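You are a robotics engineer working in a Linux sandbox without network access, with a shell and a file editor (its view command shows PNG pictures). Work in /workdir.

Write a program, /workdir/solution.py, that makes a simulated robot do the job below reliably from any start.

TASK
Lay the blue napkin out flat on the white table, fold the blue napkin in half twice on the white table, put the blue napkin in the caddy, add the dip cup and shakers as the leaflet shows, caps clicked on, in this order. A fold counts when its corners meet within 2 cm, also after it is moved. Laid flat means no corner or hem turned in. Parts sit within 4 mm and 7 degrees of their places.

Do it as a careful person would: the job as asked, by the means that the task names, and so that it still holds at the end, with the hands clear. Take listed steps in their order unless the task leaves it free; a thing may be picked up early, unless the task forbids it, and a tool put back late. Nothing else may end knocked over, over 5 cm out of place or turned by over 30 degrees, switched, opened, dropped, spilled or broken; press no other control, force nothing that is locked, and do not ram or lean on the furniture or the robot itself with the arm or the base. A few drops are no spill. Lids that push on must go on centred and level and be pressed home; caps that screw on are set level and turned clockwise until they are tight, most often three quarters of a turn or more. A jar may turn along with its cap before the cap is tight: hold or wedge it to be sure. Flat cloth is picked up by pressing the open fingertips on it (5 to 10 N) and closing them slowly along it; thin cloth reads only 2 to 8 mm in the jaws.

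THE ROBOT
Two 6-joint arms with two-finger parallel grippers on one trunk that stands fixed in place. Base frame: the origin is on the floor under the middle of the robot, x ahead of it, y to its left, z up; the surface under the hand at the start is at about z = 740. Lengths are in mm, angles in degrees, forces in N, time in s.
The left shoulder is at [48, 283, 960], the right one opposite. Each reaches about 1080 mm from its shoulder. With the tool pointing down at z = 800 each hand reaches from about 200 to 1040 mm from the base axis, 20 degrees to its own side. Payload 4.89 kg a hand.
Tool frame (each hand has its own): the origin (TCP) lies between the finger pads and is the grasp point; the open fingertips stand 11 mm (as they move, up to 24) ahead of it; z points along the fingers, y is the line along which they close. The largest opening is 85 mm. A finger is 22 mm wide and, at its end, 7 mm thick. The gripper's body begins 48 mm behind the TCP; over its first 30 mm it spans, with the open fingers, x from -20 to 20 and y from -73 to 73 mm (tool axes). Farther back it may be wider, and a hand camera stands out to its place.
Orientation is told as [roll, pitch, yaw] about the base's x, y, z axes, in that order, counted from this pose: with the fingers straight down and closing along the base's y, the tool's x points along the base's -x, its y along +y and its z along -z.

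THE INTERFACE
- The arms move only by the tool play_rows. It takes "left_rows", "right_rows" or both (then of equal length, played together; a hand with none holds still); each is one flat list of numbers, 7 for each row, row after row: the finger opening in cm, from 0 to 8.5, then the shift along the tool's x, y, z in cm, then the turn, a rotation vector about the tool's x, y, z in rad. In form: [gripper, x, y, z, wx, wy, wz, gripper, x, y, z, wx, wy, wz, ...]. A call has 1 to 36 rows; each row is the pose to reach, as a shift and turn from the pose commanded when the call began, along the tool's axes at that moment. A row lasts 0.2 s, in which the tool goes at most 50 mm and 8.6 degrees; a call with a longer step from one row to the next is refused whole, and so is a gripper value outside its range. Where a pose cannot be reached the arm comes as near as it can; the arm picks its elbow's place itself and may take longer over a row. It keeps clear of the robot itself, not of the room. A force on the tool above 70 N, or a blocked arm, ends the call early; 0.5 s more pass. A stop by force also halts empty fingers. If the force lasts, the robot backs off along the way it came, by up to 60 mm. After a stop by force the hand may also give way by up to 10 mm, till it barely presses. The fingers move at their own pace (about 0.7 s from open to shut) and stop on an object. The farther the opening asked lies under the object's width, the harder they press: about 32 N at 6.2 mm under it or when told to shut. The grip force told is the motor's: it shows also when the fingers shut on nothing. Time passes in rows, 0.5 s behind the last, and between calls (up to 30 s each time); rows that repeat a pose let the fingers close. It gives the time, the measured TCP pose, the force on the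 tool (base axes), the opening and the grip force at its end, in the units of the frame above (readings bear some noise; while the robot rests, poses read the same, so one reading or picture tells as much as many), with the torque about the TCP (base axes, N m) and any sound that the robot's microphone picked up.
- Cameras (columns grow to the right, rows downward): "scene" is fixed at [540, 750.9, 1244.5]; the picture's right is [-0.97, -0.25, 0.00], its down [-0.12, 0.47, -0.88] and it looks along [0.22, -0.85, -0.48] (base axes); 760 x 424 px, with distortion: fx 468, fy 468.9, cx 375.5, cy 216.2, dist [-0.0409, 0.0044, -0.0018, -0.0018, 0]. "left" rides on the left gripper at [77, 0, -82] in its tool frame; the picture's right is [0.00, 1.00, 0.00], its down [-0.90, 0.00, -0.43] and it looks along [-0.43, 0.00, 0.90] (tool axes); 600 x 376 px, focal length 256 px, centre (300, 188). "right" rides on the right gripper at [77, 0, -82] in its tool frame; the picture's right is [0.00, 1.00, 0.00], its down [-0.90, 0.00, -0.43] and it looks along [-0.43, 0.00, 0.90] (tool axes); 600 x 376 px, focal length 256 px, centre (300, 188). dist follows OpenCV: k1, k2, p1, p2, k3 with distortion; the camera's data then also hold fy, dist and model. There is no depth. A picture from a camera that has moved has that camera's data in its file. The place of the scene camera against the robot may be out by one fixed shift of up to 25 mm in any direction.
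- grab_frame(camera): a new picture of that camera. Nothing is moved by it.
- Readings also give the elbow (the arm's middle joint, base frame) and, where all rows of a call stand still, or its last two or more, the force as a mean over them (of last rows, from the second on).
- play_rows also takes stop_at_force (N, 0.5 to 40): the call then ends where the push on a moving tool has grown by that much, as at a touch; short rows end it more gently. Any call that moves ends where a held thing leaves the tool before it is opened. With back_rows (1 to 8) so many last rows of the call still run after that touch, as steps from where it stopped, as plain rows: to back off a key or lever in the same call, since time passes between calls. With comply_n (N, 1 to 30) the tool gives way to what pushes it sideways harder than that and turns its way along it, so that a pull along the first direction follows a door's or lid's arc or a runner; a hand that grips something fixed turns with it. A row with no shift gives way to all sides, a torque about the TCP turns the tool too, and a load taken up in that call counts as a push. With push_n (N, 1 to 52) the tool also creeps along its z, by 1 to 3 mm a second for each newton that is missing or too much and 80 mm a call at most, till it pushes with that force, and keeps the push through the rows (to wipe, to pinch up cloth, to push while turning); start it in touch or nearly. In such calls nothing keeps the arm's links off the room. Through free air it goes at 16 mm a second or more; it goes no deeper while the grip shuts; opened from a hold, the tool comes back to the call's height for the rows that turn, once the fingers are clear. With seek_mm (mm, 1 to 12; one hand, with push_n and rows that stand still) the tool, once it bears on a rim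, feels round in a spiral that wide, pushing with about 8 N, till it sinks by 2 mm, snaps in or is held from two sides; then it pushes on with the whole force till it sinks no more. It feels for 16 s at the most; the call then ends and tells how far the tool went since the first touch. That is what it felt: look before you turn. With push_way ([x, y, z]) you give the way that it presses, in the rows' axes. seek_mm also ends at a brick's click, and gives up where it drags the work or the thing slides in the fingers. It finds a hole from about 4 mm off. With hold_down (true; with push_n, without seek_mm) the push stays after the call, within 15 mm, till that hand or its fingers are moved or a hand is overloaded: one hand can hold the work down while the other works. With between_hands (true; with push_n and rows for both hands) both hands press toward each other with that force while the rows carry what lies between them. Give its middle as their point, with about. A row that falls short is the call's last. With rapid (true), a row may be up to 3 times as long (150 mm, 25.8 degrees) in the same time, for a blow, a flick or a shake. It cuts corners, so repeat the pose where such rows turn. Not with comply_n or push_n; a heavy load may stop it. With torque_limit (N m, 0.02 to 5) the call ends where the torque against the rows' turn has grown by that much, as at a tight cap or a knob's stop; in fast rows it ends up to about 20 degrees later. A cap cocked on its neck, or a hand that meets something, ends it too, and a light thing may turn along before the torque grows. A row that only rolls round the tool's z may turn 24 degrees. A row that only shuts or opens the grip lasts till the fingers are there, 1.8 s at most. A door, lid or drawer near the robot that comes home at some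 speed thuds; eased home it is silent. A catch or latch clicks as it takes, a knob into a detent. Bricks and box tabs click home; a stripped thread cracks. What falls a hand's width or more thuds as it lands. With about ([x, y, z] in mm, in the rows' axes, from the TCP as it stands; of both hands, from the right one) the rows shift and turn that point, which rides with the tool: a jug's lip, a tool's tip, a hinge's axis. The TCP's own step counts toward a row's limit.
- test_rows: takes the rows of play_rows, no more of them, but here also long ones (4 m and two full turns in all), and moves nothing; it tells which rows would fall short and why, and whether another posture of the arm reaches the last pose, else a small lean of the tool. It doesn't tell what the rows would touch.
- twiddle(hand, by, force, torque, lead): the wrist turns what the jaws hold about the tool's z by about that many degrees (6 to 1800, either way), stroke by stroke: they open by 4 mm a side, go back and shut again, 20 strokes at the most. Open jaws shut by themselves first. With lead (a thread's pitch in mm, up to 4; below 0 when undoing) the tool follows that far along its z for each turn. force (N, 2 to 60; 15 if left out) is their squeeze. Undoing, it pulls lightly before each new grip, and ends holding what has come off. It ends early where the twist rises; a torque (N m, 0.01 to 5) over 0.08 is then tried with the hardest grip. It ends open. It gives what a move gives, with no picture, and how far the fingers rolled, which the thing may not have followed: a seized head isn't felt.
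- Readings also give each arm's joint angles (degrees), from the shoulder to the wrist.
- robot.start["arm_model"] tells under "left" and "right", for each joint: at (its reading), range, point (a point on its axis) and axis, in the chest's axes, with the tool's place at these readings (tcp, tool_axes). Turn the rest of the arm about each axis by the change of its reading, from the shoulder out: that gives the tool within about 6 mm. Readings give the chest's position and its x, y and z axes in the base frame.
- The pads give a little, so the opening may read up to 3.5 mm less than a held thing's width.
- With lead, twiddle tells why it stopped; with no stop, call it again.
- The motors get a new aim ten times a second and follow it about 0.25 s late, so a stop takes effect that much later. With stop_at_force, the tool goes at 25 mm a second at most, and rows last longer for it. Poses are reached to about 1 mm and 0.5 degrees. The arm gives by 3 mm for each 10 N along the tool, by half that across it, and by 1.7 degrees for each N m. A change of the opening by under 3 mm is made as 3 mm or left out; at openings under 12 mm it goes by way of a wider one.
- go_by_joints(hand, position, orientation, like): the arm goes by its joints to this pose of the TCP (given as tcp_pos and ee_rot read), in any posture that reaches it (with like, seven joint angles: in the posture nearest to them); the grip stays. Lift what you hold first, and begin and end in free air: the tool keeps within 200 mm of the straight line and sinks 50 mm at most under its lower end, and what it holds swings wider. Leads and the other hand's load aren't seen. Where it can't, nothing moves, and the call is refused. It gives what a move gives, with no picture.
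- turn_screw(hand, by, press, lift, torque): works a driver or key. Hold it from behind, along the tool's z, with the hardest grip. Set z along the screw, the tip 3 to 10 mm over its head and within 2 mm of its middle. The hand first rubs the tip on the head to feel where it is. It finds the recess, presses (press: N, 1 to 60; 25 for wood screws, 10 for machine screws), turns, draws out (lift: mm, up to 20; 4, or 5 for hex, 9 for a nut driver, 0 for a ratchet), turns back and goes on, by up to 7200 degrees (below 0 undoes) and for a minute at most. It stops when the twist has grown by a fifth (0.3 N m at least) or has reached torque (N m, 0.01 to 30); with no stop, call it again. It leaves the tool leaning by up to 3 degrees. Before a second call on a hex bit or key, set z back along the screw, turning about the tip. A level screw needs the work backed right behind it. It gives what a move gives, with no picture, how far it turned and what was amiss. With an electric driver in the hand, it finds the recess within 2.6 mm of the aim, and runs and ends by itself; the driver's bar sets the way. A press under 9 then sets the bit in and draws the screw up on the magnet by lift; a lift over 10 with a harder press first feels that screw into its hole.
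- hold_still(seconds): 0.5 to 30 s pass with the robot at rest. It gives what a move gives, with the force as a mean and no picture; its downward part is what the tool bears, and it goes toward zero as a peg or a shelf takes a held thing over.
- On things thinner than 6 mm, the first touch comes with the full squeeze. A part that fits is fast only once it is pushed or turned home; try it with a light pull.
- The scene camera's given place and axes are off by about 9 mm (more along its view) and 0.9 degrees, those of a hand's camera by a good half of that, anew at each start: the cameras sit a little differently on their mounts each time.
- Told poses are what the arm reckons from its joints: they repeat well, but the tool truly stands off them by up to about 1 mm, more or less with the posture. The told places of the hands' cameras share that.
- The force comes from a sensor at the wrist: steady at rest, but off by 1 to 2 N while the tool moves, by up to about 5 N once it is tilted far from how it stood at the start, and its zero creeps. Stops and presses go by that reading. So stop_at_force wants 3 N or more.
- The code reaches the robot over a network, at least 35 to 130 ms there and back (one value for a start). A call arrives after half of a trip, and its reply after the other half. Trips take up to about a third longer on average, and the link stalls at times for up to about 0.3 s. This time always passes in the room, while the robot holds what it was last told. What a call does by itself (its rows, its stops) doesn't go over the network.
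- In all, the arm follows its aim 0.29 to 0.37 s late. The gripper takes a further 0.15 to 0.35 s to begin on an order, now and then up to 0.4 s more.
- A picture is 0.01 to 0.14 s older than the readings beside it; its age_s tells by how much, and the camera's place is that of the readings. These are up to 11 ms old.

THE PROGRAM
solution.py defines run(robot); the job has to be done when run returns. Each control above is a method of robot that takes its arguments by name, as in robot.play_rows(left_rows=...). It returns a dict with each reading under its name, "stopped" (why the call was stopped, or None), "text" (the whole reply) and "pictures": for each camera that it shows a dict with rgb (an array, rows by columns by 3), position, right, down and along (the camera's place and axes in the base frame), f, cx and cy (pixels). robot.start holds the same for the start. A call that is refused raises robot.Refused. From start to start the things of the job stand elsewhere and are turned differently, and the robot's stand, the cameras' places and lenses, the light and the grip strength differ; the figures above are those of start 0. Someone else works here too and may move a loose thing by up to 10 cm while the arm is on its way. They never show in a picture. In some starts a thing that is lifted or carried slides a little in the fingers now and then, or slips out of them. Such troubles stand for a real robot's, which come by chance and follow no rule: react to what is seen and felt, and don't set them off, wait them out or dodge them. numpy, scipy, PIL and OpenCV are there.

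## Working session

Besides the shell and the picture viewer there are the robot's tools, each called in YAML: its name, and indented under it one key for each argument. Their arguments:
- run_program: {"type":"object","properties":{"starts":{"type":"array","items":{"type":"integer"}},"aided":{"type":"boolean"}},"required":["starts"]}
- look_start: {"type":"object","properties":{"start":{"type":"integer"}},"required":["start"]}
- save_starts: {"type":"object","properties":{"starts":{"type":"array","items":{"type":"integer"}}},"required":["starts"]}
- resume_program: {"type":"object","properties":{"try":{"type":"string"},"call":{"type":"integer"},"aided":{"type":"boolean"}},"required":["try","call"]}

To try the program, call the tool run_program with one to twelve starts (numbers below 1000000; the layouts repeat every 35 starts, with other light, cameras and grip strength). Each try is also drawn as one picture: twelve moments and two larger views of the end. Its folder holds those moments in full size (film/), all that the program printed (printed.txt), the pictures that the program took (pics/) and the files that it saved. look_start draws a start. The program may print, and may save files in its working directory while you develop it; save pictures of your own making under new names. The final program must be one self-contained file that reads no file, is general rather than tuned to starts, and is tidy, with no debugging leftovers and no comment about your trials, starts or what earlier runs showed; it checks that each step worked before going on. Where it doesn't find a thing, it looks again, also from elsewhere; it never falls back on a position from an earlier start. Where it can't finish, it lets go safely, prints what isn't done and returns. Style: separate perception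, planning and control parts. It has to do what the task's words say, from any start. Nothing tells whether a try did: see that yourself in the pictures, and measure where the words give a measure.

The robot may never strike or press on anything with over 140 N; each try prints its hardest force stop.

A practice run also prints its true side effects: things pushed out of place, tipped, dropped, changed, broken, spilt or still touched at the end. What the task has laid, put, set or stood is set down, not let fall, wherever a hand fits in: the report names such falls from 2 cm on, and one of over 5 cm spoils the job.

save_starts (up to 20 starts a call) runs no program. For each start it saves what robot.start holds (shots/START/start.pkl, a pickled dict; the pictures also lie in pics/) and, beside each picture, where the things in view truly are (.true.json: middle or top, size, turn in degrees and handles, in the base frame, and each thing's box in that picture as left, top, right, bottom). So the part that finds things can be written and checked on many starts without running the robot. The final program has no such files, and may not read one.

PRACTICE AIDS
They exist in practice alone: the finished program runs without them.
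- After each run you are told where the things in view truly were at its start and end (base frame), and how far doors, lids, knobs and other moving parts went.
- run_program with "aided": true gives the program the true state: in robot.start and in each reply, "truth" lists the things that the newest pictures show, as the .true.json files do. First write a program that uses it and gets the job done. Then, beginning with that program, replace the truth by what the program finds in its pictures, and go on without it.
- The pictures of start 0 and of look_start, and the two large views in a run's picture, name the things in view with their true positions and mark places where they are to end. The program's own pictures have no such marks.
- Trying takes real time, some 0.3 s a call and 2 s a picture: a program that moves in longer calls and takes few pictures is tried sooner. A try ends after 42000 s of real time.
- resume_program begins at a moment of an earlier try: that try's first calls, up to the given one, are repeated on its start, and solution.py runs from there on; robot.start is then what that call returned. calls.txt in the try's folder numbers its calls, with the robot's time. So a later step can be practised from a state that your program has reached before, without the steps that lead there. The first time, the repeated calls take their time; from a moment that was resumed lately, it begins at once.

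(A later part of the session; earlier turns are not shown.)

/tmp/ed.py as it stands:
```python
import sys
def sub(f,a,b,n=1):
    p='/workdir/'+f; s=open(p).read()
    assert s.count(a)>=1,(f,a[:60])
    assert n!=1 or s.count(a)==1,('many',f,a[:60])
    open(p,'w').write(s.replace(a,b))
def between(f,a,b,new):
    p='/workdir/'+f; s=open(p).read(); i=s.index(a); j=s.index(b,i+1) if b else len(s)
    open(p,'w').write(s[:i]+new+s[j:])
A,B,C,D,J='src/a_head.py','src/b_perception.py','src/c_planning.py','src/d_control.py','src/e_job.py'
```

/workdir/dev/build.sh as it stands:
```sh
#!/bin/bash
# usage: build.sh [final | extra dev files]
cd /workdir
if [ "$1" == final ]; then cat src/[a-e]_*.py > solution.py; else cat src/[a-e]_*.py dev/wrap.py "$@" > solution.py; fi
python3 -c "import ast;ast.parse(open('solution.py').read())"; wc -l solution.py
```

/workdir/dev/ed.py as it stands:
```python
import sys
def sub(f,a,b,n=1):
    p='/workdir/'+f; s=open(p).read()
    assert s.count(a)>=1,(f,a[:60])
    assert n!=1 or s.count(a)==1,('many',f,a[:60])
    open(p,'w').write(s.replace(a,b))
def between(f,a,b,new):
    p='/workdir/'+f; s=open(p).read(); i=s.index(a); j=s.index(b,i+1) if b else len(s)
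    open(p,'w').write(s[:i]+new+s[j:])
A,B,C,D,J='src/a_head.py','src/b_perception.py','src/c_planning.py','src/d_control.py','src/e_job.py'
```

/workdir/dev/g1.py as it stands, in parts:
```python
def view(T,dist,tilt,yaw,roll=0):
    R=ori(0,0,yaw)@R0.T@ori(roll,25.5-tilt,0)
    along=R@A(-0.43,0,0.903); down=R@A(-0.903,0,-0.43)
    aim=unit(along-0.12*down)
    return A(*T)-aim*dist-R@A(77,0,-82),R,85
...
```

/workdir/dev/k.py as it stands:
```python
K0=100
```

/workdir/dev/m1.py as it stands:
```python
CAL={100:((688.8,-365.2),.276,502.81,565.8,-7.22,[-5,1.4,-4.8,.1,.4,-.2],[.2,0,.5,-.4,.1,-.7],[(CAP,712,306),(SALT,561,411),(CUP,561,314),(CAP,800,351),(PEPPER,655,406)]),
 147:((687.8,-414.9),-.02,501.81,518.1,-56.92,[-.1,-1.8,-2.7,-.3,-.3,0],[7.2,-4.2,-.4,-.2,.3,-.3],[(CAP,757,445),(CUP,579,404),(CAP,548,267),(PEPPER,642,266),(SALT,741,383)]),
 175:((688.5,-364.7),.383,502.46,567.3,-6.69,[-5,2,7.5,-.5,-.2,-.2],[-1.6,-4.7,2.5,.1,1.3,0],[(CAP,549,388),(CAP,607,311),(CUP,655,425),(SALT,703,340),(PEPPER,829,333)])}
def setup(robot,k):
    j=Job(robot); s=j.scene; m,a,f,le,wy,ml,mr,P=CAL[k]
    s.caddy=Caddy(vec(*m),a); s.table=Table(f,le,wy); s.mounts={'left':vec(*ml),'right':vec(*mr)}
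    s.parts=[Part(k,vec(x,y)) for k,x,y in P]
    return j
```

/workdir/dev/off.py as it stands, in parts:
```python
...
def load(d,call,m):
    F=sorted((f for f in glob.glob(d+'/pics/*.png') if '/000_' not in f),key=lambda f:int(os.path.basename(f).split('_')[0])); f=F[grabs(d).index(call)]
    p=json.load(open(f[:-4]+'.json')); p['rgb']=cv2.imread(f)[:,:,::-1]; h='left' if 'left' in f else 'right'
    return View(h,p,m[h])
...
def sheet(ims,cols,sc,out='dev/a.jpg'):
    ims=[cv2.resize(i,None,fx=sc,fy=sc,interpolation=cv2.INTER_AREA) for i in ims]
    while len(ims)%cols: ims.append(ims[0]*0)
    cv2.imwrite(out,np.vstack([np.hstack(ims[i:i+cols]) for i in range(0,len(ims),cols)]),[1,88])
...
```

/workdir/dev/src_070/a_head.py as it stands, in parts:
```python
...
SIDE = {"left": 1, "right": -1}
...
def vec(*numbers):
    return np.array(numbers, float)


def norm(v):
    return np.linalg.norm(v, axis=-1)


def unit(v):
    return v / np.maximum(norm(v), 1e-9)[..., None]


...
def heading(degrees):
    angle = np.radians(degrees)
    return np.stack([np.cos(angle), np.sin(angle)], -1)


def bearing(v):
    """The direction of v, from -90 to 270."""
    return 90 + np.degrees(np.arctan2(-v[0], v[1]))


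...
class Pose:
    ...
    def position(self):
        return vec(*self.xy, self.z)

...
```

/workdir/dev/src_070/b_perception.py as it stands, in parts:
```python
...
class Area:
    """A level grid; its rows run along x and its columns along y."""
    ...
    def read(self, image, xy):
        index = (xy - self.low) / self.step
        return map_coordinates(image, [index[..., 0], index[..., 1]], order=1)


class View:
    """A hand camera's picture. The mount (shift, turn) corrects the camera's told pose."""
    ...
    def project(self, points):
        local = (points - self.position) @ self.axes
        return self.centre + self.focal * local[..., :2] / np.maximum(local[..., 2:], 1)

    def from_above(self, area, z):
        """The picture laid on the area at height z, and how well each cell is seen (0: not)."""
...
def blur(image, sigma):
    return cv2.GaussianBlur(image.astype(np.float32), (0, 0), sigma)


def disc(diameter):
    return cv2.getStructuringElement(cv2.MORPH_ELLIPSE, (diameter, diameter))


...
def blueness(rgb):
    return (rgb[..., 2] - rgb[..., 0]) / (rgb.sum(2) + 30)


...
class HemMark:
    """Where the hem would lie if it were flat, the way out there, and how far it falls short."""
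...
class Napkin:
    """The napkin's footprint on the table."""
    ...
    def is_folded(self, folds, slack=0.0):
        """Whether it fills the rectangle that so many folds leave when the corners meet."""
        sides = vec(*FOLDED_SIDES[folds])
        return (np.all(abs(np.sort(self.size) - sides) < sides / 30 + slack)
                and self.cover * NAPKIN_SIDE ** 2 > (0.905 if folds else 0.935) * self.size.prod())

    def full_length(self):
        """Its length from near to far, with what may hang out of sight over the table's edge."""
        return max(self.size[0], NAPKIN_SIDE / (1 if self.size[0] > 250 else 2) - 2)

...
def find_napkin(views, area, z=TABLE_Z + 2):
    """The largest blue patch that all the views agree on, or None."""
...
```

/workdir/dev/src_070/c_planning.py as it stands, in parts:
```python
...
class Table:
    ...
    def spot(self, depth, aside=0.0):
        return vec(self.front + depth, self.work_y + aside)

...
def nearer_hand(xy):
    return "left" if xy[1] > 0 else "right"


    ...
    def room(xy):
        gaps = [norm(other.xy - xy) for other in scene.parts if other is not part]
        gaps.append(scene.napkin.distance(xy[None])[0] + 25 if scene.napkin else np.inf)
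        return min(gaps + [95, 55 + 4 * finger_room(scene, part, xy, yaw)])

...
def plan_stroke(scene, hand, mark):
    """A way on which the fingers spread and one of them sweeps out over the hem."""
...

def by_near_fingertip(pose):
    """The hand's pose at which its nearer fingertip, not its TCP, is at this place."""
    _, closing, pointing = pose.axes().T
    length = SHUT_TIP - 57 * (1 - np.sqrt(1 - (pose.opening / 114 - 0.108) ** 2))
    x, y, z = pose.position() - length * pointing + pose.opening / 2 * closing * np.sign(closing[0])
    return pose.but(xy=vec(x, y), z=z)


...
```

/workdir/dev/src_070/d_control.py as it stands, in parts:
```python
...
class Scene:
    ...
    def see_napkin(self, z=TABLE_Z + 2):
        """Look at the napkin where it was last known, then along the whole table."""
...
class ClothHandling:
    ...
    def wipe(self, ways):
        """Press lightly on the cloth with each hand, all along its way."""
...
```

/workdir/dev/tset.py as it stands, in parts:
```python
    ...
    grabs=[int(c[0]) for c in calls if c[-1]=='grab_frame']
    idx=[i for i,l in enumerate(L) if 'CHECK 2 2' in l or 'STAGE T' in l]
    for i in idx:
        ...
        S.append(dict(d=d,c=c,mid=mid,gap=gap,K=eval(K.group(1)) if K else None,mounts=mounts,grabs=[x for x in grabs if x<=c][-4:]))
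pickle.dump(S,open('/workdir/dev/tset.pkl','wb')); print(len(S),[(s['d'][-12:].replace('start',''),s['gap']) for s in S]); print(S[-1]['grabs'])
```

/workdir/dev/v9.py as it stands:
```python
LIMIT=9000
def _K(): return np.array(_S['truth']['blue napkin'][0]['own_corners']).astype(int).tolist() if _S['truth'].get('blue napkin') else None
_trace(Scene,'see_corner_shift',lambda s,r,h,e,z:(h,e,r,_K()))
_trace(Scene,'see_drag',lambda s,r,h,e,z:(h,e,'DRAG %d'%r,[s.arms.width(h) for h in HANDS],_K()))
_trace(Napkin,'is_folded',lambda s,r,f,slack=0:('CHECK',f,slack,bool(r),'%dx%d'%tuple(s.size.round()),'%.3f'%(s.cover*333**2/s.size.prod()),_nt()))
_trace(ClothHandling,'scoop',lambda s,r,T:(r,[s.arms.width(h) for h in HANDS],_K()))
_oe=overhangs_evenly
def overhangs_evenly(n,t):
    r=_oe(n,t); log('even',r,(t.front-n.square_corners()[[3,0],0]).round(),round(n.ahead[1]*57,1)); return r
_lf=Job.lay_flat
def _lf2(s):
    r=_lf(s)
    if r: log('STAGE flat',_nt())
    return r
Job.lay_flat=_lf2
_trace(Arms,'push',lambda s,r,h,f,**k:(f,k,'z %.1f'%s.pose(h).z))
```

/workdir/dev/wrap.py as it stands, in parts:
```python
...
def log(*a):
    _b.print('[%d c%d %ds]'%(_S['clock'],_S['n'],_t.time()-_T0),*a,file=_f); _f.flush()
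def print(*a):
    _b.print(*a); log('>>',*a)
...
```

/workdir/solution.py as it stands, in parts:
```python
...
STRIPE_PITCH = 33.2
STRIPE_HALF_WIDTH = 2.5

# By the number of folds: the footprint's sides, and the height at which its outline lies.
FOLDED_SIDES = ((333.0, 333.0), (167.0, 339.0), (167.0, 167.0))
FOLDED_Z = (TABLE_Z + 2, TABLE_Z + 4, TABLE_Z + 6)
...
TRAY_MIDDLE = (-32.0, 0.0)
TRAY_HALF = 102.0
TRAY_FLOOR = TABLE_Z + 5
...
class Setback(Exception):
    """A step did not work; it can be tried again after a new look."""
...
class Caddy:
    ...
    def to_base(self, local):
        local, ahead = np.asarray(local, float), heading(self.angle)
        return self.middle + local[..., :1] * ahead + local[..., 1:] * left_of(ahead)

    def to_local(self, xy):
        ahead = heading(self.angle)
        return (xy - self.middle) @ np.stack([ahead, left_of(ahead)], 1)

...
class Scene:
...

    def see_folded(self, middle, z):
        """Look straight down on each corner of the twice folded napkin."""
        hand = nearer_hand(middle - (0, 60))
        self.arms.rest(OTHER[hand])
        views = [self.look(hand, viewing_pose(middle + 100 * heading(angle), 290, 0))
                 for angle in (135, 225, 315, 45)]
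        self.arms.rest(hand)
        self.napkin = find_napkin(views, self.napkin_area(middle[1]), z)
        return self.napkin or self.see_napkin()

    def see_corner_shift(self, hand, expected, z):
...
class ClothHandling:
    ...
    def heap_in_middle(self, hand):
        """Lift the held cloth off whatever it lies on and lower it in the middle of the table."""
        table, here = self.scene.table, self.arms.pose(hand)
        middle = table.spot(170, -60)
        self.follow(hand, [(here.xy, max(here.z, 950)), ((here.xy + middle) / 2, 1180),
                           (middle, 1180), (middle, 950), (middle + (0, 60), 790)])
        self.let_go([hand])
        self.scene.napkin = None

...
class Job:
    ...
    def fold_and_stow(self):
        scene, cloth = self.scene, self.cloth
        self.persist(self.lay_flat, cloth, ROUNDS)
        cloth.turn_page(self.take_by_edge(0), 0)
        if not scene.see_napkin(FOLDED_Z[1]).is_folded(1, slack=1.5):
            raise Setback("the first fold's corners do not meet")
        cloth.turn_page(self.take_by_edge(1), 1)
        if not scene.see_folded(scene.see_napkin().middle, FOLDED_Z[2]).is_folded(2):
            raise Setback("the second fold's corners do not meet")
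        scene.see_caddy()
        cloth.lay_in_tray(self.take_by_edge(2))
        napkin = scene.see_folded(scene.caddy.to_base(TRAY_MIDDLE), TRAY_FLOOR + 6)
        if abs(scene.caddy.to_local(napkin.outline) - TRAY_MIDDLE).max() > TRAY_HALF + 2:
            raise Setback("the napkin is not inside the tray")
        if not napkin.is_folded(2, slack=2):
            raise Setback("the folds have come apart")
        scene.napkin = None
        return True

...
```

View /workdir/dev/a.jpg

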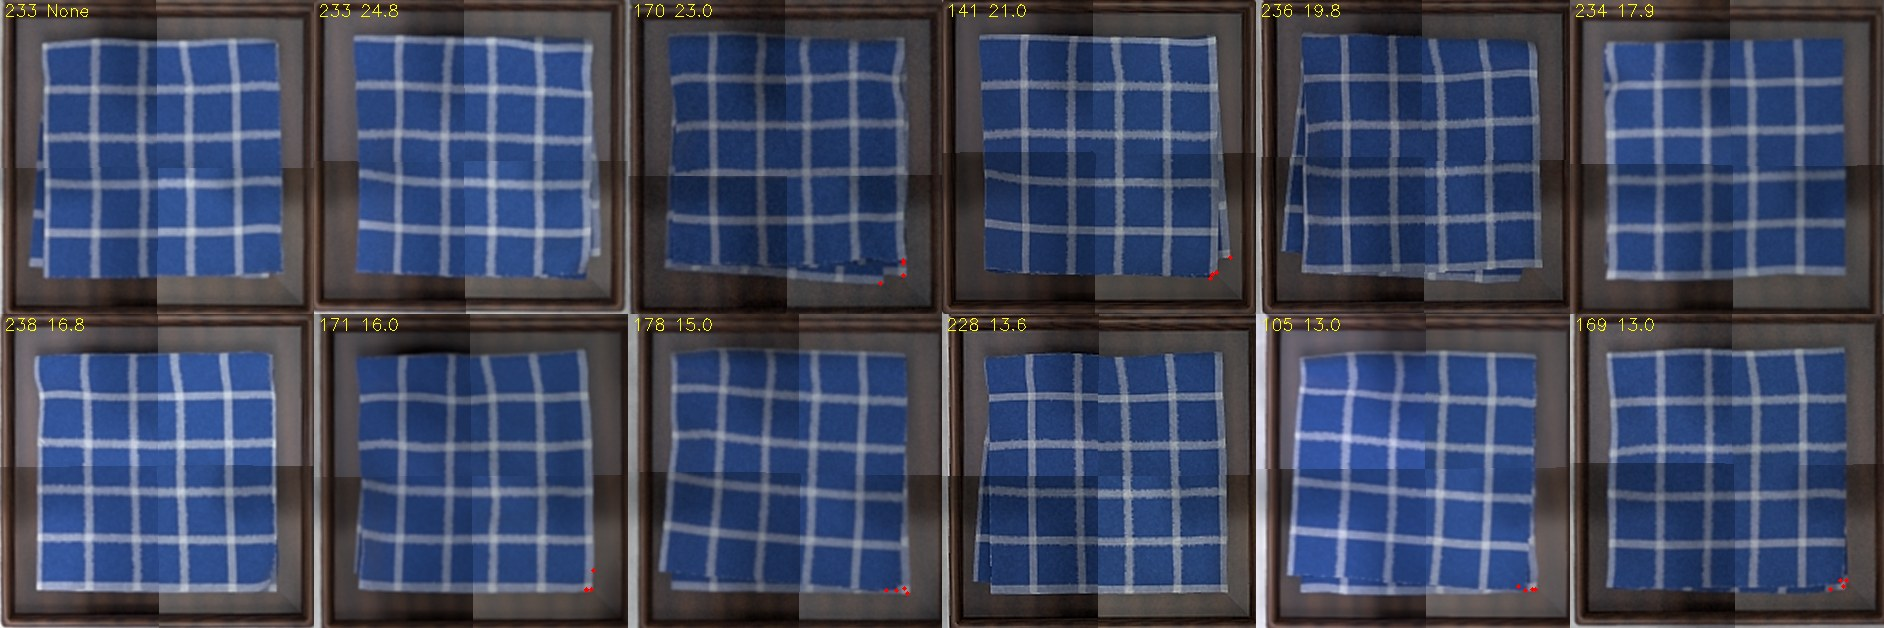

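```bash
cd /workdir; cat > dev/t2.py <<'E'
exec(open('/workdir/dev/off.py').read())
S_=pickle.load(open('/tmp/tv.pkl','rb'))
def mk(d):
    v=View.__new__(View); v.__dict__=d; return v
def outline(V,area,z,thr,mode):
    pictures, weights = map(np.array, zip(*(view.from_above(area, z) for view in V)))
    blue = np.array([blur(blueness(rgb), 1.0) for rgb in pictures])
    blue = np.where(weights > 0, blue, np.inf).min(0) if mode=='min' else (blue*weights**3).sum(0)/((weights**3).sum(0)+1e-12)
    blue[np.isinf(blue)] = 0
    core = cv2.morphologyEx((blue > 0.13).astype(np.uint8), cv2.MORPH_CLOSE, disc(15))
    core = cv2.morphologyEx(core, cv2.MORPH_OPEN, disc(5))
    ring=(cv2.dilate(core,disc(25))>0)&(cv2.dilate(core,disc(17))==0)
    bg=np.median(blue[ring])
    mask = core | (cv2.dilate(core, disc(25)) & (blue > bg+thr))
    mask = cv2.morphologyEx(mask, cv2.MORPH_OPEN, disc(3))
    return Napkin(area,mask,pictures[0][...,0]),bg
def spread(n,a=18):
    o=[]
    base=np.degrees(np.arctan2(n.ahead[1],n.ahead[0]))
    for q in (180,90,0,270):
        p=[n.outline[np.argmax(n.outline@heading(base+q+b))] for b in (a,90-a)]; o.append(norm(p[0]-p[1]))
    return np.array(o)
ims=[]
for s in sorted(S_,key=lambda s:-(s['gap'] or 30))[1:]:
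    V=[mk(d) for d in s['V']]; a=Area(s['mid']-125,s['mid']+125); row=[]
    for thr,mode in ((.06,'w'),(.08,'w')):
        n,bg=outline(V,a,749,thr,mode); row+=['|','%dx%d'%tuple(n.size.round()),'%.3f'%(n.cover*333**2/n.size.prod()),spread(n).round().astype(int),spread(n,12).round().astype(int)[:2]]
    print(s['d'][-3:],s['gap'],'%.2f'%bg,*row)
E
python3 dev/t2.py
```

```text
233 None -0.03 | 171x179 0.941 [ 3 18 10  9] [ 3 18] | 169x179 0.938 [ 4 21 10  8] [ 7 21]
233 24.8 -0.02 | 172x174 0.946 [26  3  6  6] [26  3] | 172x172 0.941 [26  4  5 14] [26  4]
170 23.0 -0.02 | 175x171 0.938 [22  4  6  8] [22  8] | 173x169 0.932 [22  7  6  7] [22  7]
141 21.0 -0.03 | 172x176 0.931 [26  6  4  8] [26  6] | 170x175 0.931 [25  6  4 11] [25  6]
236 19.8 -0.03 | 173x182 0.924 [23 25  6 10] [25 25] | 172x180 0.922 [22 23  4  8] [25 23]
234 17.9 -0.03 | 170x171 0.967 [1 7 4 5] [ 5 16] | 170x171 0.950 [ 5 11  1  1] [ 9 14]
238 16.8 -0.03 | 171x171 0.959 [8 9 8 6] [14  9] | 169x170 0.955 [8 9 6 4] [16  9]
171 16.0 -0.03 | 170x167 0.960 [10 14  4  1] [10 14] | 169x166 0.951 [10 15  5  4] [14 15]
178 15.0 -0.03 | 172x176 0.943 [ 8 18  7  6] [11 18] | 170x174 0.945 [ 9 17  7  4] [ 9 17]
228 13.6 -0.04 | 171x177 0.947 [ 8 16  7  6] [ 8 16] | 169x177 0.939 [ 7 19  4  4] [ 7 19]
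105 13.0 -0.03 | 173x176 0.952 [11 17 10  8] [11 17] | 171x174 0.952 [11 16  9  6] [14 16]
169 13.0 -0.03 | 174x171 0.959 [17  5  9  5] [17  9] | 172x169 0.966 [17  5  6  7] [21  9]
172 13.0 -0.03 | 173x173 0.955 [17 11  6  5] [17 11] | 172x172 0.944 [16 11  4  9] [16 11]
104 12.0 -0.04 | 171x172 0.962 [6 4 9 9] [ 6 15] | 170x170 0.961 [6 4 8 7] [ 6 14]
139 12.0 -0.03 | 174x172 0.957 [ 9 14  3  5] [ 9 16] | 172x172 0.954 [13 14  3  6] [13 17]
231 11.2 -0.03 | 169x172 0.953 [10 13  6  6] [10 13] | 167x171 0.954 [ 7 14  5  6] [ 7 14]
103 11.0 -0.03 | 170x174 0.957 [ 4 11  8  7] [ 4 14] | 169x174 0.953 [ 4 10  6  6] [ 4 16]
144 11.0 -0.03 | 172x172 0.957 [14 12 10  4] [14 12] | 171x172 0.947 [ 7 12  8  6] [ 7 16]
148 11.0 -0.03 | 173x171 0.957 [9 9 4 5] [9 9] | 171x171 0.947 [ 7 10  3  8] [ 7 10]
181 11.0 -0.03 | 169x172 0.958 [10  4  6  7] [10 10] | 168x171 0.952 [9 1 3 6] [ 9 12]
232 10.5 -0.03 | 172x170 0.972 [ 1  6 11 11] [12  6] | 170x170 0.964 [ 7 10  9  9] [ 7 10]
237 10.2 -0.03 | 171x170 0.964 [12  7  3  6] [16  7] | 169x169 0.960 [13  9  4  4] [13  9]
101 10.0 -0.04 | 174x179 0.929 [ 4 25 14 10] [10 27] | 172x178 0.925 [ 9 24 10  8] [ 9 26]
110 10.0 -0.03 | 171x175 0.941 [ 4 13  6  6] [ 4 13] | 170x173 0.937 [ 1 13  7  7] [ 7 13]
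137 10.0 -0.02 | 170x173 0.950 [ 3  4 10  5] [13  4] | 168x172 0.947 [4 5 8 6] [14  5]
140 10.0 -0.03 | 170x176 0.951 [ 4 11  7  7] [ 7 15] | 170x174 0.947 [ 6 17  8  5] [ 6 17]
146 10.0 -0.03 | 170x172 0.962 [ 4  5  8 10] [4 9] | 169x171 0.957 [3 8 7 8] [3 8]
102 9.0 -0.03 | 171x173 0.966 [ 7  6  8 11] [11  9] | 170x172 0.959 [ 6 11  7 13] [14 11]
121 9.0 -0.03 | 171x173 0.968 [ 5  3  6 11] [9 3] | 169x172 0.968 [ 5  4  7 10] [9 4]
145 9.0 -0.03 | 172x175 0.943 [ 4 11  7  5] [ 4 15] | 170x174 0.945 [ 4 14  6  6] [ 4 14]
107 8.0 -0.03 | 172x174 0.959 [4 9 8 6] [ 4 12] | 170x173 0.960 [ 1 13  6  8] [ 5 13]
111 8.0 -0.03 | 170x175 0.951 [ 8 14  5  6] [12 14] | 168x173 0.952 [11 13  4  7] [11 13]
138 8.0 -0.03 | 171x171 0.964 [7 8 5 5] [11  8] | 169x170 0.963 [12  8  5  5] [12  8]
229 7.7 -0.02 | 169x172 0.947 [ 8 16  5  4] [16 16] | 168x170 0.945 [10 15  6  7] [13 15]
109 7.0 -0.03 | 170x173 0.958 [ 9 11  4  4] [13 11] | 168x172 0.954 [11  9  5  6] [11  9]
134 7.0 -0.02 | 171x170 0.960 [ 5  4  8 11] [5 4] | 170x169 0.950 [ 1  4 10  8] [5 4]
227 6.5 -0.03 | 171x175 0.961 [ 6  9 11  8] [13  9] | 170x173 0.957 [ 7 12 12  7] [ 7 12]
230 6.5 -0.03 | 170x174 0.972 [ 3 10  8  9] [ 3 10] | 170x174 0.957 [ 5 13 11  8] [ 5 13]
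106 6.0 -0.03 | 170x172 0.970 [ 4  4 11  5] [4 7] | 169x171 0.965 [1 7 9 6] [ 1 11]
136 6.0 -0.04 | 170x172 0.936 [ 6  5 11  8] [8 5] | 168x171 0.933 [8 3 7 6] [11  6]
180 6.0 -0.02 | 170x171 0.957 [ 3  3  8 10] [13  7] | 169x169 0.955 [1 8 8 4] [1 8]
235 5.4 -0.02 | 171x173 0.959 [ 4  6 12 10] [ 4 10] | 169x172 0.957 [ 6  7 11  9] [6 7]
135 3.0 -0.03 | 170x171 0.965 [10  5  5  6] [14  5] | 169x169 0.960 [11  3  4  4] [11  3]
143 3.0 -0.04 | 171x170 0.968 [3 3 7 8] [7 3] | 169x168 0.978 [4 3 8 9] [8 3]
```

```bash
cd /workdir; python3 - <<'E'
exec(open('/workdir/dev/ed.py').read())
sub(B,'''    def full_length(self):''','''    def corner_spread(self):
        """How far apart the tips of its layers are, at the corner where they are farthest."""
        angles = bearing(self.ahead) + np.arange(0, 360, 90)[:, None] + vec(18, 72)
        tips = self.outline[(heading(angles) @ self.outline.T).argmax(-1)]
        return norm(tips[:, 0] - tips[:, 1]).max()

    def full_length(self):''')
open('/workdir/'+B,'a').close()
s=open('/workdir/'+B).read().rstrip('\n')+'''


def with_pale_hems(napkin, views, z):
    """The napkin with the hems that stick out from under it, which are barely blue."""
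    pictures, weights = zip(*(view.from_above(napkin.area, z) for view in views))
    blue = np.average([blur(blueness(rgb), 1.0) for rgb in pictures], 0, vec(*weights) ** 3 + 1e-12)
    ground = np.median(blue[(napkin.gap > 7) & (napkin.gap < 11)])
    mask = (napkin.gap == 0) | (napkin.gap < 12) & (blue > ground + HEM)
    mask = cv2.morphologyEx(mask.astype(np.uint8), cv2.MORPH_OPEN, disc(3))
    return Napkin(napkin.area, mask, napkin.light)


'''
open('/workdir/'+B,'w').write(s)
E
sed "s/'CHECK 2 2' in l or 'STAGE T' in l/'CHECK 2 0' in l/; s/tset.pkl/fset.pkl/; s/else (END.get.*else None)/else None/; s/^pickle.dump(S,open('\(.*\)','wb')).*/pickle.dump(S,open('\1','wb'))/" dev/tset.py > dev/fset.py; python3 dev/fset.py
cat > dev/t3.py <<'E'
exec(open('/workdir/dev/off.py').read())
def mk(d):
    v=View.__new__(View); v.__dict__=d; return v
R=[]
for s in sorted(pickle.load(open('/tmp/tv.pkl','rb')),key=lambda s:-(s['gap'] or 30)):
    V=[mk(d) for d in s['V']]; a=Area(s['mid']-125,s['mid']+125); HEM=.06
    n=find_napkin(V,a,751); R.append('%s:%d'%(s['gap'],with_pale_hems(n,V,751).corner_spread()))
print('tray',*R)
for s in sorted(pickle.load(open('dev/fset.pkl','rb')),key=lambda s:-(s['gap'] or 0)):
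    V=[load(s['d'],k,s['mounts']) for k in s['grabs']]; a=Area(s['mid']-125,s['mid']+125)
    n=find_napkin(V,a,746); row=['%d'%n.corner_spread()]
    for HEM in (.06,.04,.03): row.append('%d'%with_pale_hems(n,V,746).corner_spread())
    K=np.array(s['K'] or [[0,0,0]]); print(s['d'][-3:],s['gap'],'2D %d'%norm(K[:,None,:2]-K[:,:2]).max(),'%dx%d'%tuple(n.size.round()),'%.2f'%(n.cover*333**2/n.size.prod()),'' if n.is_folded(2) else 'BAD',*row,end=' | ')
E
python3 dev/t3.py
```

```text
tray 74.0:75 None:19 24.8:26 23.0:22 21.0:25 19.8:23 17.9:7 16.8:6 16.0:13 15.0:18 13.6:16 13.0:17 13.0:17 13.0:17 12.0:9 12.0:16 11.2:12 11.0:11 11.0:10 11.0:8 11.0:7 10.5:12 10.2:12 10.0:23 10.0:14 10.0:9 10.0:12 10.0:9 9.0:11 9.0:9 9.0:11 8.0:10 8.0:13 8.0:7 7.7:16 7.0:9 7.0:9 6.5:10 6.5:8 6.0:7 6.0:9 6.0:8 5.4:9 3.0:10 3.0:5
170 26.0 2D 25 169x167 0.93  9 9 10 9 | 139 22.0 2D 13 167x169 0.96  15 16 16 13 | 104 20.0 2D 13 166x167 0.95  14 18 18 16 | 146 20.0 2D 17 167x168 0.95  12 18 19 20 | 147 20.0 2D 17 170x166 0.95  8 7 8 22 | 178 20.0 2D 20 167x168 0.95  5 12 10 9 | 140 18.0 2D 6 166x167 0.95  8 12 10 7 | 181 18.0 2D 17 166x168 0.93  9 17 17 15 | 148 17.0 2D 11 168x166 0.94  11 8 10 10 | 172 17.0 2D 17 171x168 0.93  17 20 18 20 | 144 16.0 2D 12 168x166 0.95  15 17 18 18 | 145 16.0 2D 16 166x168 0.96  12 14 15 13 | 169 16.0 2D 16 168x170 0.94  5 9 10 8 | 136 14.0 2D 12 167x167 0.95  6 10 13 8 | 143 14.0 2D 8 167x168 0.95  10 9 11 11 | 180 13.0 2D 12 167x167 0.96  6 12 11 7 | 135 12.0 2D 5 166x167 0.96  7 9 12 7 | 134 11.0 2D 11 165x167 0.95  12 12 14 15 | 171 10.0 2D 9 168x169 0.95  10 12 11 10 | 137 9.0 2D 7 166x168 0.95  10 7 7 9 | 141 9.0 2D 7 166x168 0.95  10 9 8 10 | 138 7.0 2D 6 167x168 0.95  7 4 5 4 | 227 None 2D 0 166x168 0.95  7 7 8 12 | 228 None 2D 0 167x172 0.95  15 8 7 6 |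 229 None 2D 0 167x168 0.94  12 13 12 12 | 230 None 2D 0 167x168 0.95  12 12 14 14 | 231 None 2D 0 169x168 0.94  5 7 8 9 | 232 None 2D 0 169x176 0.93 BAD 21 23 20 21 | 232 None 2D 0 170x168 0.94  9 18 20 19 | 233 None 2D 0 168x169 0.94  15 16 16 15 | 233 None 2D 0 165x168 0.94  7 21 21 18 | 234 None 2D 0 173x169 0.93 BAD 6 7 7 10 | 234 None 2D 0 166x168 0.95  12 12 12 14 | 235 None 2D 0 166x167 0.96  8 9 15 11 | 236 None 2D 0 167x169 0.92  24 26 25 25 | 237 None 2D 0 166x168 0.94  9 10 11 11 | 238 None 2D 0 166x168 0.96  10 7 8 8 | 
```

```bash
cd /workdir; python3 - <<'E'
import re,glob,numpy as np
for d in sorted(glob.glob('runs/063*')+glob.glob('runs/064*')):
    L=open(d+'/log.txt').read().split('\n'); o=[]
    for tag in ('CHECK 2 0','CHECK 2 4','CHECK 2 2'):
        l=[x for x in L if tag in x]
        if l:
            K=np.array(eval(re.search(r'K (\[\[.*\]\])',l[-1]).group(1))); g=np.linalg.norm(K[:,None]-K,axis=-1).max()
            o.append('%2d '%g+(str((K-[*K[np.argmin(K[:,2]),:2],740]).tolist()).replace(' ','') if tag=='CHECK 2 0' else ''))
    if o and int(o[0][:2])>=14: print(d[5:8],d[-3:],*o)
E
cat > dev/t4.py <<'E'
exec(open('/workdir/dev/off.py').read())
ims=[]
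for s in sorted(pickle.load(open('dev/fset.pkl','rb')),key=lambda s:-(s['gap'] or 0)):
    if s['d'][-3:] not in('139','104','140','148','144','143','170','146'): continue
    V=[load(s['d'],k,s['mounts']) for k in s['grabs']]; K=np.array(s['K'],float); c=K.mean(0)
    v=sorted(V,key=lambda v:norm(v.position[:2]-c[:2]))[0]; p=v.project(c).astype(int)
    im=cv2.resize(v.rgb[p[1]-36:p[1]+36,p[0]-36:p[0]+36,::-1].clip(0,255).astype(np.uint8),None,fx=3.3,fy=3.3,interpolation=cv2.INTER_CUBIC)
    for k in K: q=(v.project(k)-p+36.5)*3.3; cv2.circle(im,(int(q[0]),int(q[1])),2,(0,0,255) if k[2]>750 else (0,255,0),-1)
    cv2.putText(im,s['d'][-3:],(4,16),0,.55,(0,255,255),1); ims.append(im)
sheet(ims,8,1.0)
E
python3 dev/t4.py
```

```text
063 104 19 [[0,0,1],[-12,-4,2],[-12,-1,1],[-13,-1,16]] 19  11 
063 139 22 [[7,-5,3],[1,-7,4],[1,-13,19],[0,0,1]] 22  11 
063 140 18 [[-2,-2,8],[-3,0,6],[0,0,1],[-6,3,18]] 18  10 
063 144 16 [[0,0,2],[-11,-4,13],[-8,-9,2],[-10,-6,3]] 17  10 
064 145 16 [[12,3,4],[-4,5,2],[0,0,1],[7,6,5]] 15   8 
064 146 19 [[17,1,11],[0,0,1],[6,-8,1],[12,-5,12]] 20  10 
064 147 19 [[8,-3,4],[0,0,1],[-5,-7,1],[11,-1,11]] 19 
064 148 16 [[0,0,1],[-5,-6,16],[6,-4,7],[-4,-6,2]] 16  11 
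064 169 16 [[-2,-9,2],[1,-9,3],[-13,-10,2],[0,0,1]] 17  13 
064 170 25 [[0,-11,3],[0,0,1],[-16,-4,1],[-22,-13,1]] 24  23 
064 172 17 [[0,0,1],[-1,7,3],[5,16,6],[-5,2,4]] 17  13 
064 178 20 [[0,0,1],[-20,3,2],[-15,-1,1],[-8,2,3]] 19  15 
064 181 17 [[0,0,2],[6,16,7],[7,13,9],[5,4,11]] 16  11 
```

View /workdir/dev/a.jpg

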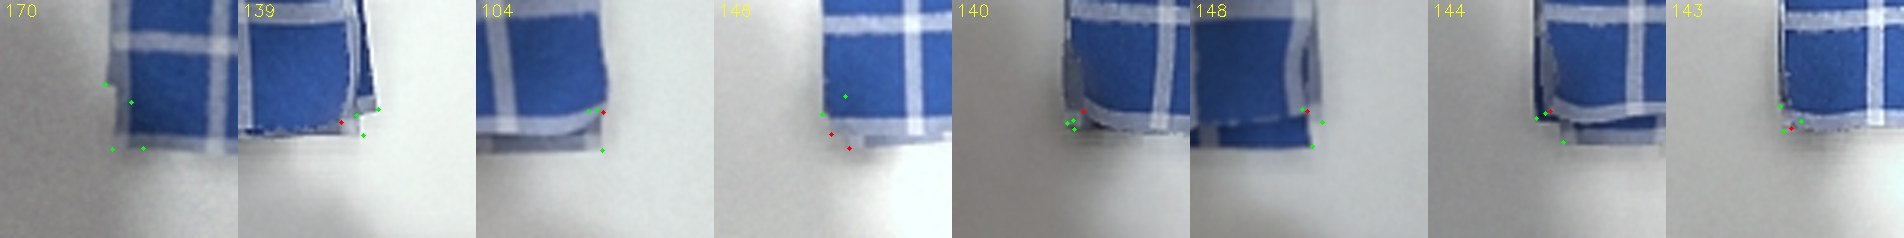

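```bash
cd /workdir; python3 - <<'E'
exec(open('/workdir/dev/ed.py').read())
sub(B,'ground + HEM)','ground + 0.06)')
sub(C,'''def by_near_fingertip''','''def plan_corner_stroke(scene):
    """A stroke that lays down the stacked corners of the twice folded napkin, if there is room."""
    napkin, hand = scene.napkin, nearer_hand(scene.table.spot(0))
    outward = unit(napkin.ahead + SIDE[hand] * napkin.left)
    tip = napkin.outline[np.argmax(napkin.outline @ outward)]
    stroke = plan_stroke(scene, hand, HemMark(tip + 6 * outward, outward, 0))
    return stroke and {hand: stroke}


def by_near_fingertip''')
E
cat > dev/mk.py <<'E'
import re,sys
d='/workdir/runs/'+sys.argv[1]; L=open(d+'/log.txt').read()
l=[x for x in L.split('\n') if '] calibrate' in x][0]
c=re.search(r"middle=array\((\[.*?\])",l).group(1); f=re.search(r'front=np.float64\((.*?)\)',l).group(1); wy=re.search(r'work_y=np.float64\((.*?)\)',l).group(1)
m=[re.search(r"'%s': array\((\[.*?\])"%h,l).group(1) for h in('left','right')]
open('/workdir/dev/k.py','w').write(f"K0=0\nCAL[0]=({c},0,{f},{wy}+573,{wy},{m[0]},{m[1]},[])\n")
print(re.findall(r'c(\d+) \d+s\] is_folded CHECK 2 0',L))
E
cat > dev/m4.py <<'E'
def custom(robot):
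    j=setup(robot,0); s=j.scene
    s.see_napkin(746)
    for _ in range(2):
        j.cloth.wipe(plan_corner_stroke(s))
        s.see_napkin(746)
E
for s in 104 140 139; do python3 dev/mk.py 063_start$s; done; dev/build.sh dev/v9.py dev/m1.py dev/m4.py dev/k.py
```

```text
['580']
['234']
['453']
2069 solution.py
```

resume_program:
  try: "063_start139"
  call: 453
  aided: true

```text
start 139: the program ran to its end; ended at 1040 s after 25 calls; force stops 0; side effects: none; picture: runs/071_start139/film.png
truly, at the start (base frame, mm): blue napkin middle [846.0, 382.0, 759.0], its own corners [[720.0, 398.0, 741.0], [763.0, 318.0, 766.0], [948.0, 364.0, 741.0], [846.0, 492.0, 741.0]], 29% lying open; white table top [820.0, 45.0, 740.0], turned 0.0 degrees; caddy top [657.0, -265.0, 745.0], turned -90.0 degrees; salt shaker middle [564.0, 271.0, 775.0], turned -88.0 degrees; pepper shaker middle [557.0, 454.0, 775.0], turned -64.0 degrees; dip cup middle [651.0, 345.0, 762.0], turned -50.0 degrees; shaker cap middle [693.0, 542.0, 748.0], turned 9.0 degrees; shaker cap middle [747.0, 413.0, 748.0], turned -114.0 degrees; caddy middle [689.0, -265.0, 754.0], turned -90.0 degrees
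truly, at the end (base frame, mm): blue napkin middle [729.0, 103.0, 743.0], its own corners [[811.0, 182.0, 743.0], [807.0, 182.0, 744.0], [806.0, 178.0, 756.0], [804.0, 188.0, 741.0]], 26% lying open; white table top [820.0, 45.0, 740.0], turned 0.0 degrees; caddy top [657.0, -265.0, 745.0], turned -90.0 degrees; salt shaker middle [595.0, 549.0, 775.0], turned -87.0 degrees; pepper shaker middle [557.0, 454.0, 775.0], turned -64.0 degrees; dip cup middle [649.0, 400.0, 762.0], turned -45.0 degrees; shaker cap middle [693.0, 542.0, 748.0], turned 9.0 degrees; shaker cap middle [739.0, 424.0, 748.0], turned -123.0 degrees; caddy middle [689.0, -265.0, 754.0], turned -90.0 degrees
```

```bash
cd /workdir; d=$(ls -d runs/*_start139 | tail -1); grep -o "napkin \[.*\|wipe.*\|.*Error.*" $d/log.txt | sed 's/sides.*TRUE open//' | cut -c1-200; python3 dev/mk.py 063_start140; dev/build.sh dev/v9.py dev/m1.py dev/m4.py dev/k.py
```

```text
napkin [679.9  52.1] size [166.8 171.5] ang 2  0.26 top 759 K [[762, 136, 743], [756, 134, 744], [756, 128, 759], [755, 141, 741]] near [6, 6, 16, 8] max 22
wipe ('left', array([727.3, 114.3]), array([728.7, 115.8]), -43)
napkin [702.8  79.6] size [167.1 172.1] ang 0  0.26 top 759 K [[787, 161, 743], [783, 159, 744], [781, 155, 757], [781, 166, 741]] near [5, 5, 14, 8] max 19
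wipe ('left', array([751.6, 141.9]), array([753.1, 143.3]), -45)
napkin [726.  101.6] size [165. 172.] ang 0  0.26 top 759 K [[811, 182, 743], [807, 182, 744], [806, 178, 756], [804, 188, 741]] near [4, 4, 13, 7] max 18
['234']
2069 solution.py
```

resume_program:
  try: "063_start140"
  call: 234
  aided: true

```text
start 140: the program ran to its end; ended at 540 s after 26 calls; force stops 0; side effects: none; picture: runs/072_start140/film.png
truly, at the start (base frame, mm): blue napkin middle [830.0, 210.0, 758.0], its own corners [[736.0, 257.0, 741.0], [730.0, 156.0, 755.0], [926.0, 158.0, 741.0], [888.0, 310.0, 741.0]], 26% lying open; white table top [820.0, -55.0, 740.0], turned 0.0 degrees; caddy top [657.0, -365.0, 745.0], turned -90.0 degrees; salt shaker middle [685.0, 131.0, 775.0], turned -175.0 degrees; pepper shaker middle [832.0, 334.0, 775.0], turned -172.0 degrees; dip cup middle [674.0, 42.0, 762.0], turned -76.0 degrees; shaker cap middle [569.0, 213.0, 748.0], turned 74.0 degrees; shaker cap middle [610.0, 312.0, 748.0], turned -175.0 degrees; caddy middle [689.0, -365.0, 754.0], turned -90.0 degrees
truly, at the end (base frame, mm): blue napkin middle [719.0, -42.0, 743.0], its own corners [[796.0, -124.0, 746.0], [794.0, -122.0, 745.0], [796.0, -123.0, 741.0], [792.0, -121.0, 758.0]], 25% lying open; white table top [820.0, -55.0, 740.0], turned 0.0 degrees; caddy top [657.0, -365.0, 745.0], turned -90.0 degrees; salt shaker middle [705.0, 341.0, 775.0], turned -175.0 degrees; pepper shaker middle [832.0, 334.0, 775.0], turned -172.0 degrees; dip cup middle [656.0, 426.0, 762.0], turned -77.0 degrees; shaker cap middle [549.0, 389.0, 748.0], turned 75.0 degrees; shaker cap middle [610.0, 312.0, 748.0], turned -175.0 degrees;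 caddy middle [689.0, -365.0, 754.0], turned -90.0 degrees
```

```bash
cd /workdir; d=$(ls -d runs/*_start140 | tail -1); grep -o "napkin \[.*\|wipe.*\|.*Error.*" $d/log.txt | sed 's/sides.*TRUE open//' | cut -c1-200
```

```text
napkin [681.2   0.4] size [166.1 172.1] ang -3  0.26 top 759 K [[758, -83, 748], [757, -81, 746], [760, -81, 741], [754, -78, 758]] near [3, 3, 6, 12] max 18
wipe ('right', array([728.3, -55.7]), array([729.6, -57.2]), 42)
napkin [698.8 -23. ] size [164.2 172.1] ang -2  0.26 top 759 K [[779, -105, 747], [778, -103, 745], [779, -103, 741], [775, -101, 758]] near [3, 3, 4, 12] max 18
wipe ('right', array([750.9, -76.8]), array([752.3, -78.2]), 43)
napkin [718.4 -42.5] size [165.6 171.6] ang -3  0.25 top 759 K [[796, -124, 746], [794, -122, 745], [796, -123, 741], [792, -121, 758]] near [3, 3, 5, 13] max 18
```

```bash
cd /workdir; python3 - <<'E'
exec(open('/workdir/dev/ed.py').read())
between(C,'def plan_corner_stroke','def by_near_fingertip','')
sub(A,'STRIPE_HALF_WIDTH = 2.5\n','STRIPE_HALF_WIDTH = 2.5\nCORNER_GAP = 20.0\n')
sub(D,'''    def see_folded(self, middle, z):
        """Look straight down on each corner of the twice folded napkin."""
''','''    def see_corners_meet(self, middle, z, slack=0.0):
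        """Whether the napkin is neatly folded twice, by a look straight down on each corner."""
''')
sub(D,'''        return self.napkin or self.see_napkin()
''','''        return (self.napkin is not None and self.napkin.is_folded(2, slack)
                and with_pale_hems(self.napkin, views, z).corner_spread() < CORNER_GAP)
''')
sub(J,'scene.see_folded(scene.see_napkin().middle, FOLDED_Z[2]).is_folded(2):','scene.see_corners_meet(scene.see_napkin().middle, FOLDED_Z[2]):')
between(J,'        napkin = scene.see_folded(','        scene.napkin = None','''        if not scene.see_corners_meet(scene.caddy.to_base(TRAY_MIDDLE), TRAY_FLOOR + 6, slack=2):
            raise Setback("the folds have come apart")
        if abs(scene.caddy.to_local(scene.napkin.outline) - TRAY_MIDDLE).max() > TRAY_HALF + 2:
            raise Setback("the napkin is not inside the tray")
''')
E
echo "_trace(Napkin,'corner_spread',lambda s,r:(round(r),))" >> dev/v9.py
dev/build.sh final; python3 dev/un.py; awk 'length>100{print FILENAME": "FNR": "length}' solution.py; cp -r src dev/src_073
cat > dev/t5.py <<'E'
exec(open('/workdir/dev/off.py').read())
import time
s=pickle.load(open('dev/fset.pkl','rb'))[-3]; V=[load(s['d'],k,s['mounts']) for k in s['grabs']]
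a=Area((452,s['mid'][1]-420),(1042,s['mid'][1]+420)); t=time.time(); n=find_napkin(V,a,746); print(s['d'],with_pale_hems(n,V,746).corner_spread(),time.time()-t)
E
python3 dev/t5.py
```

```text
1939 solution.py
unused []
undefined set()
/workdir/runs/070_start236 25.612496949731394 0.5595090389251709
```

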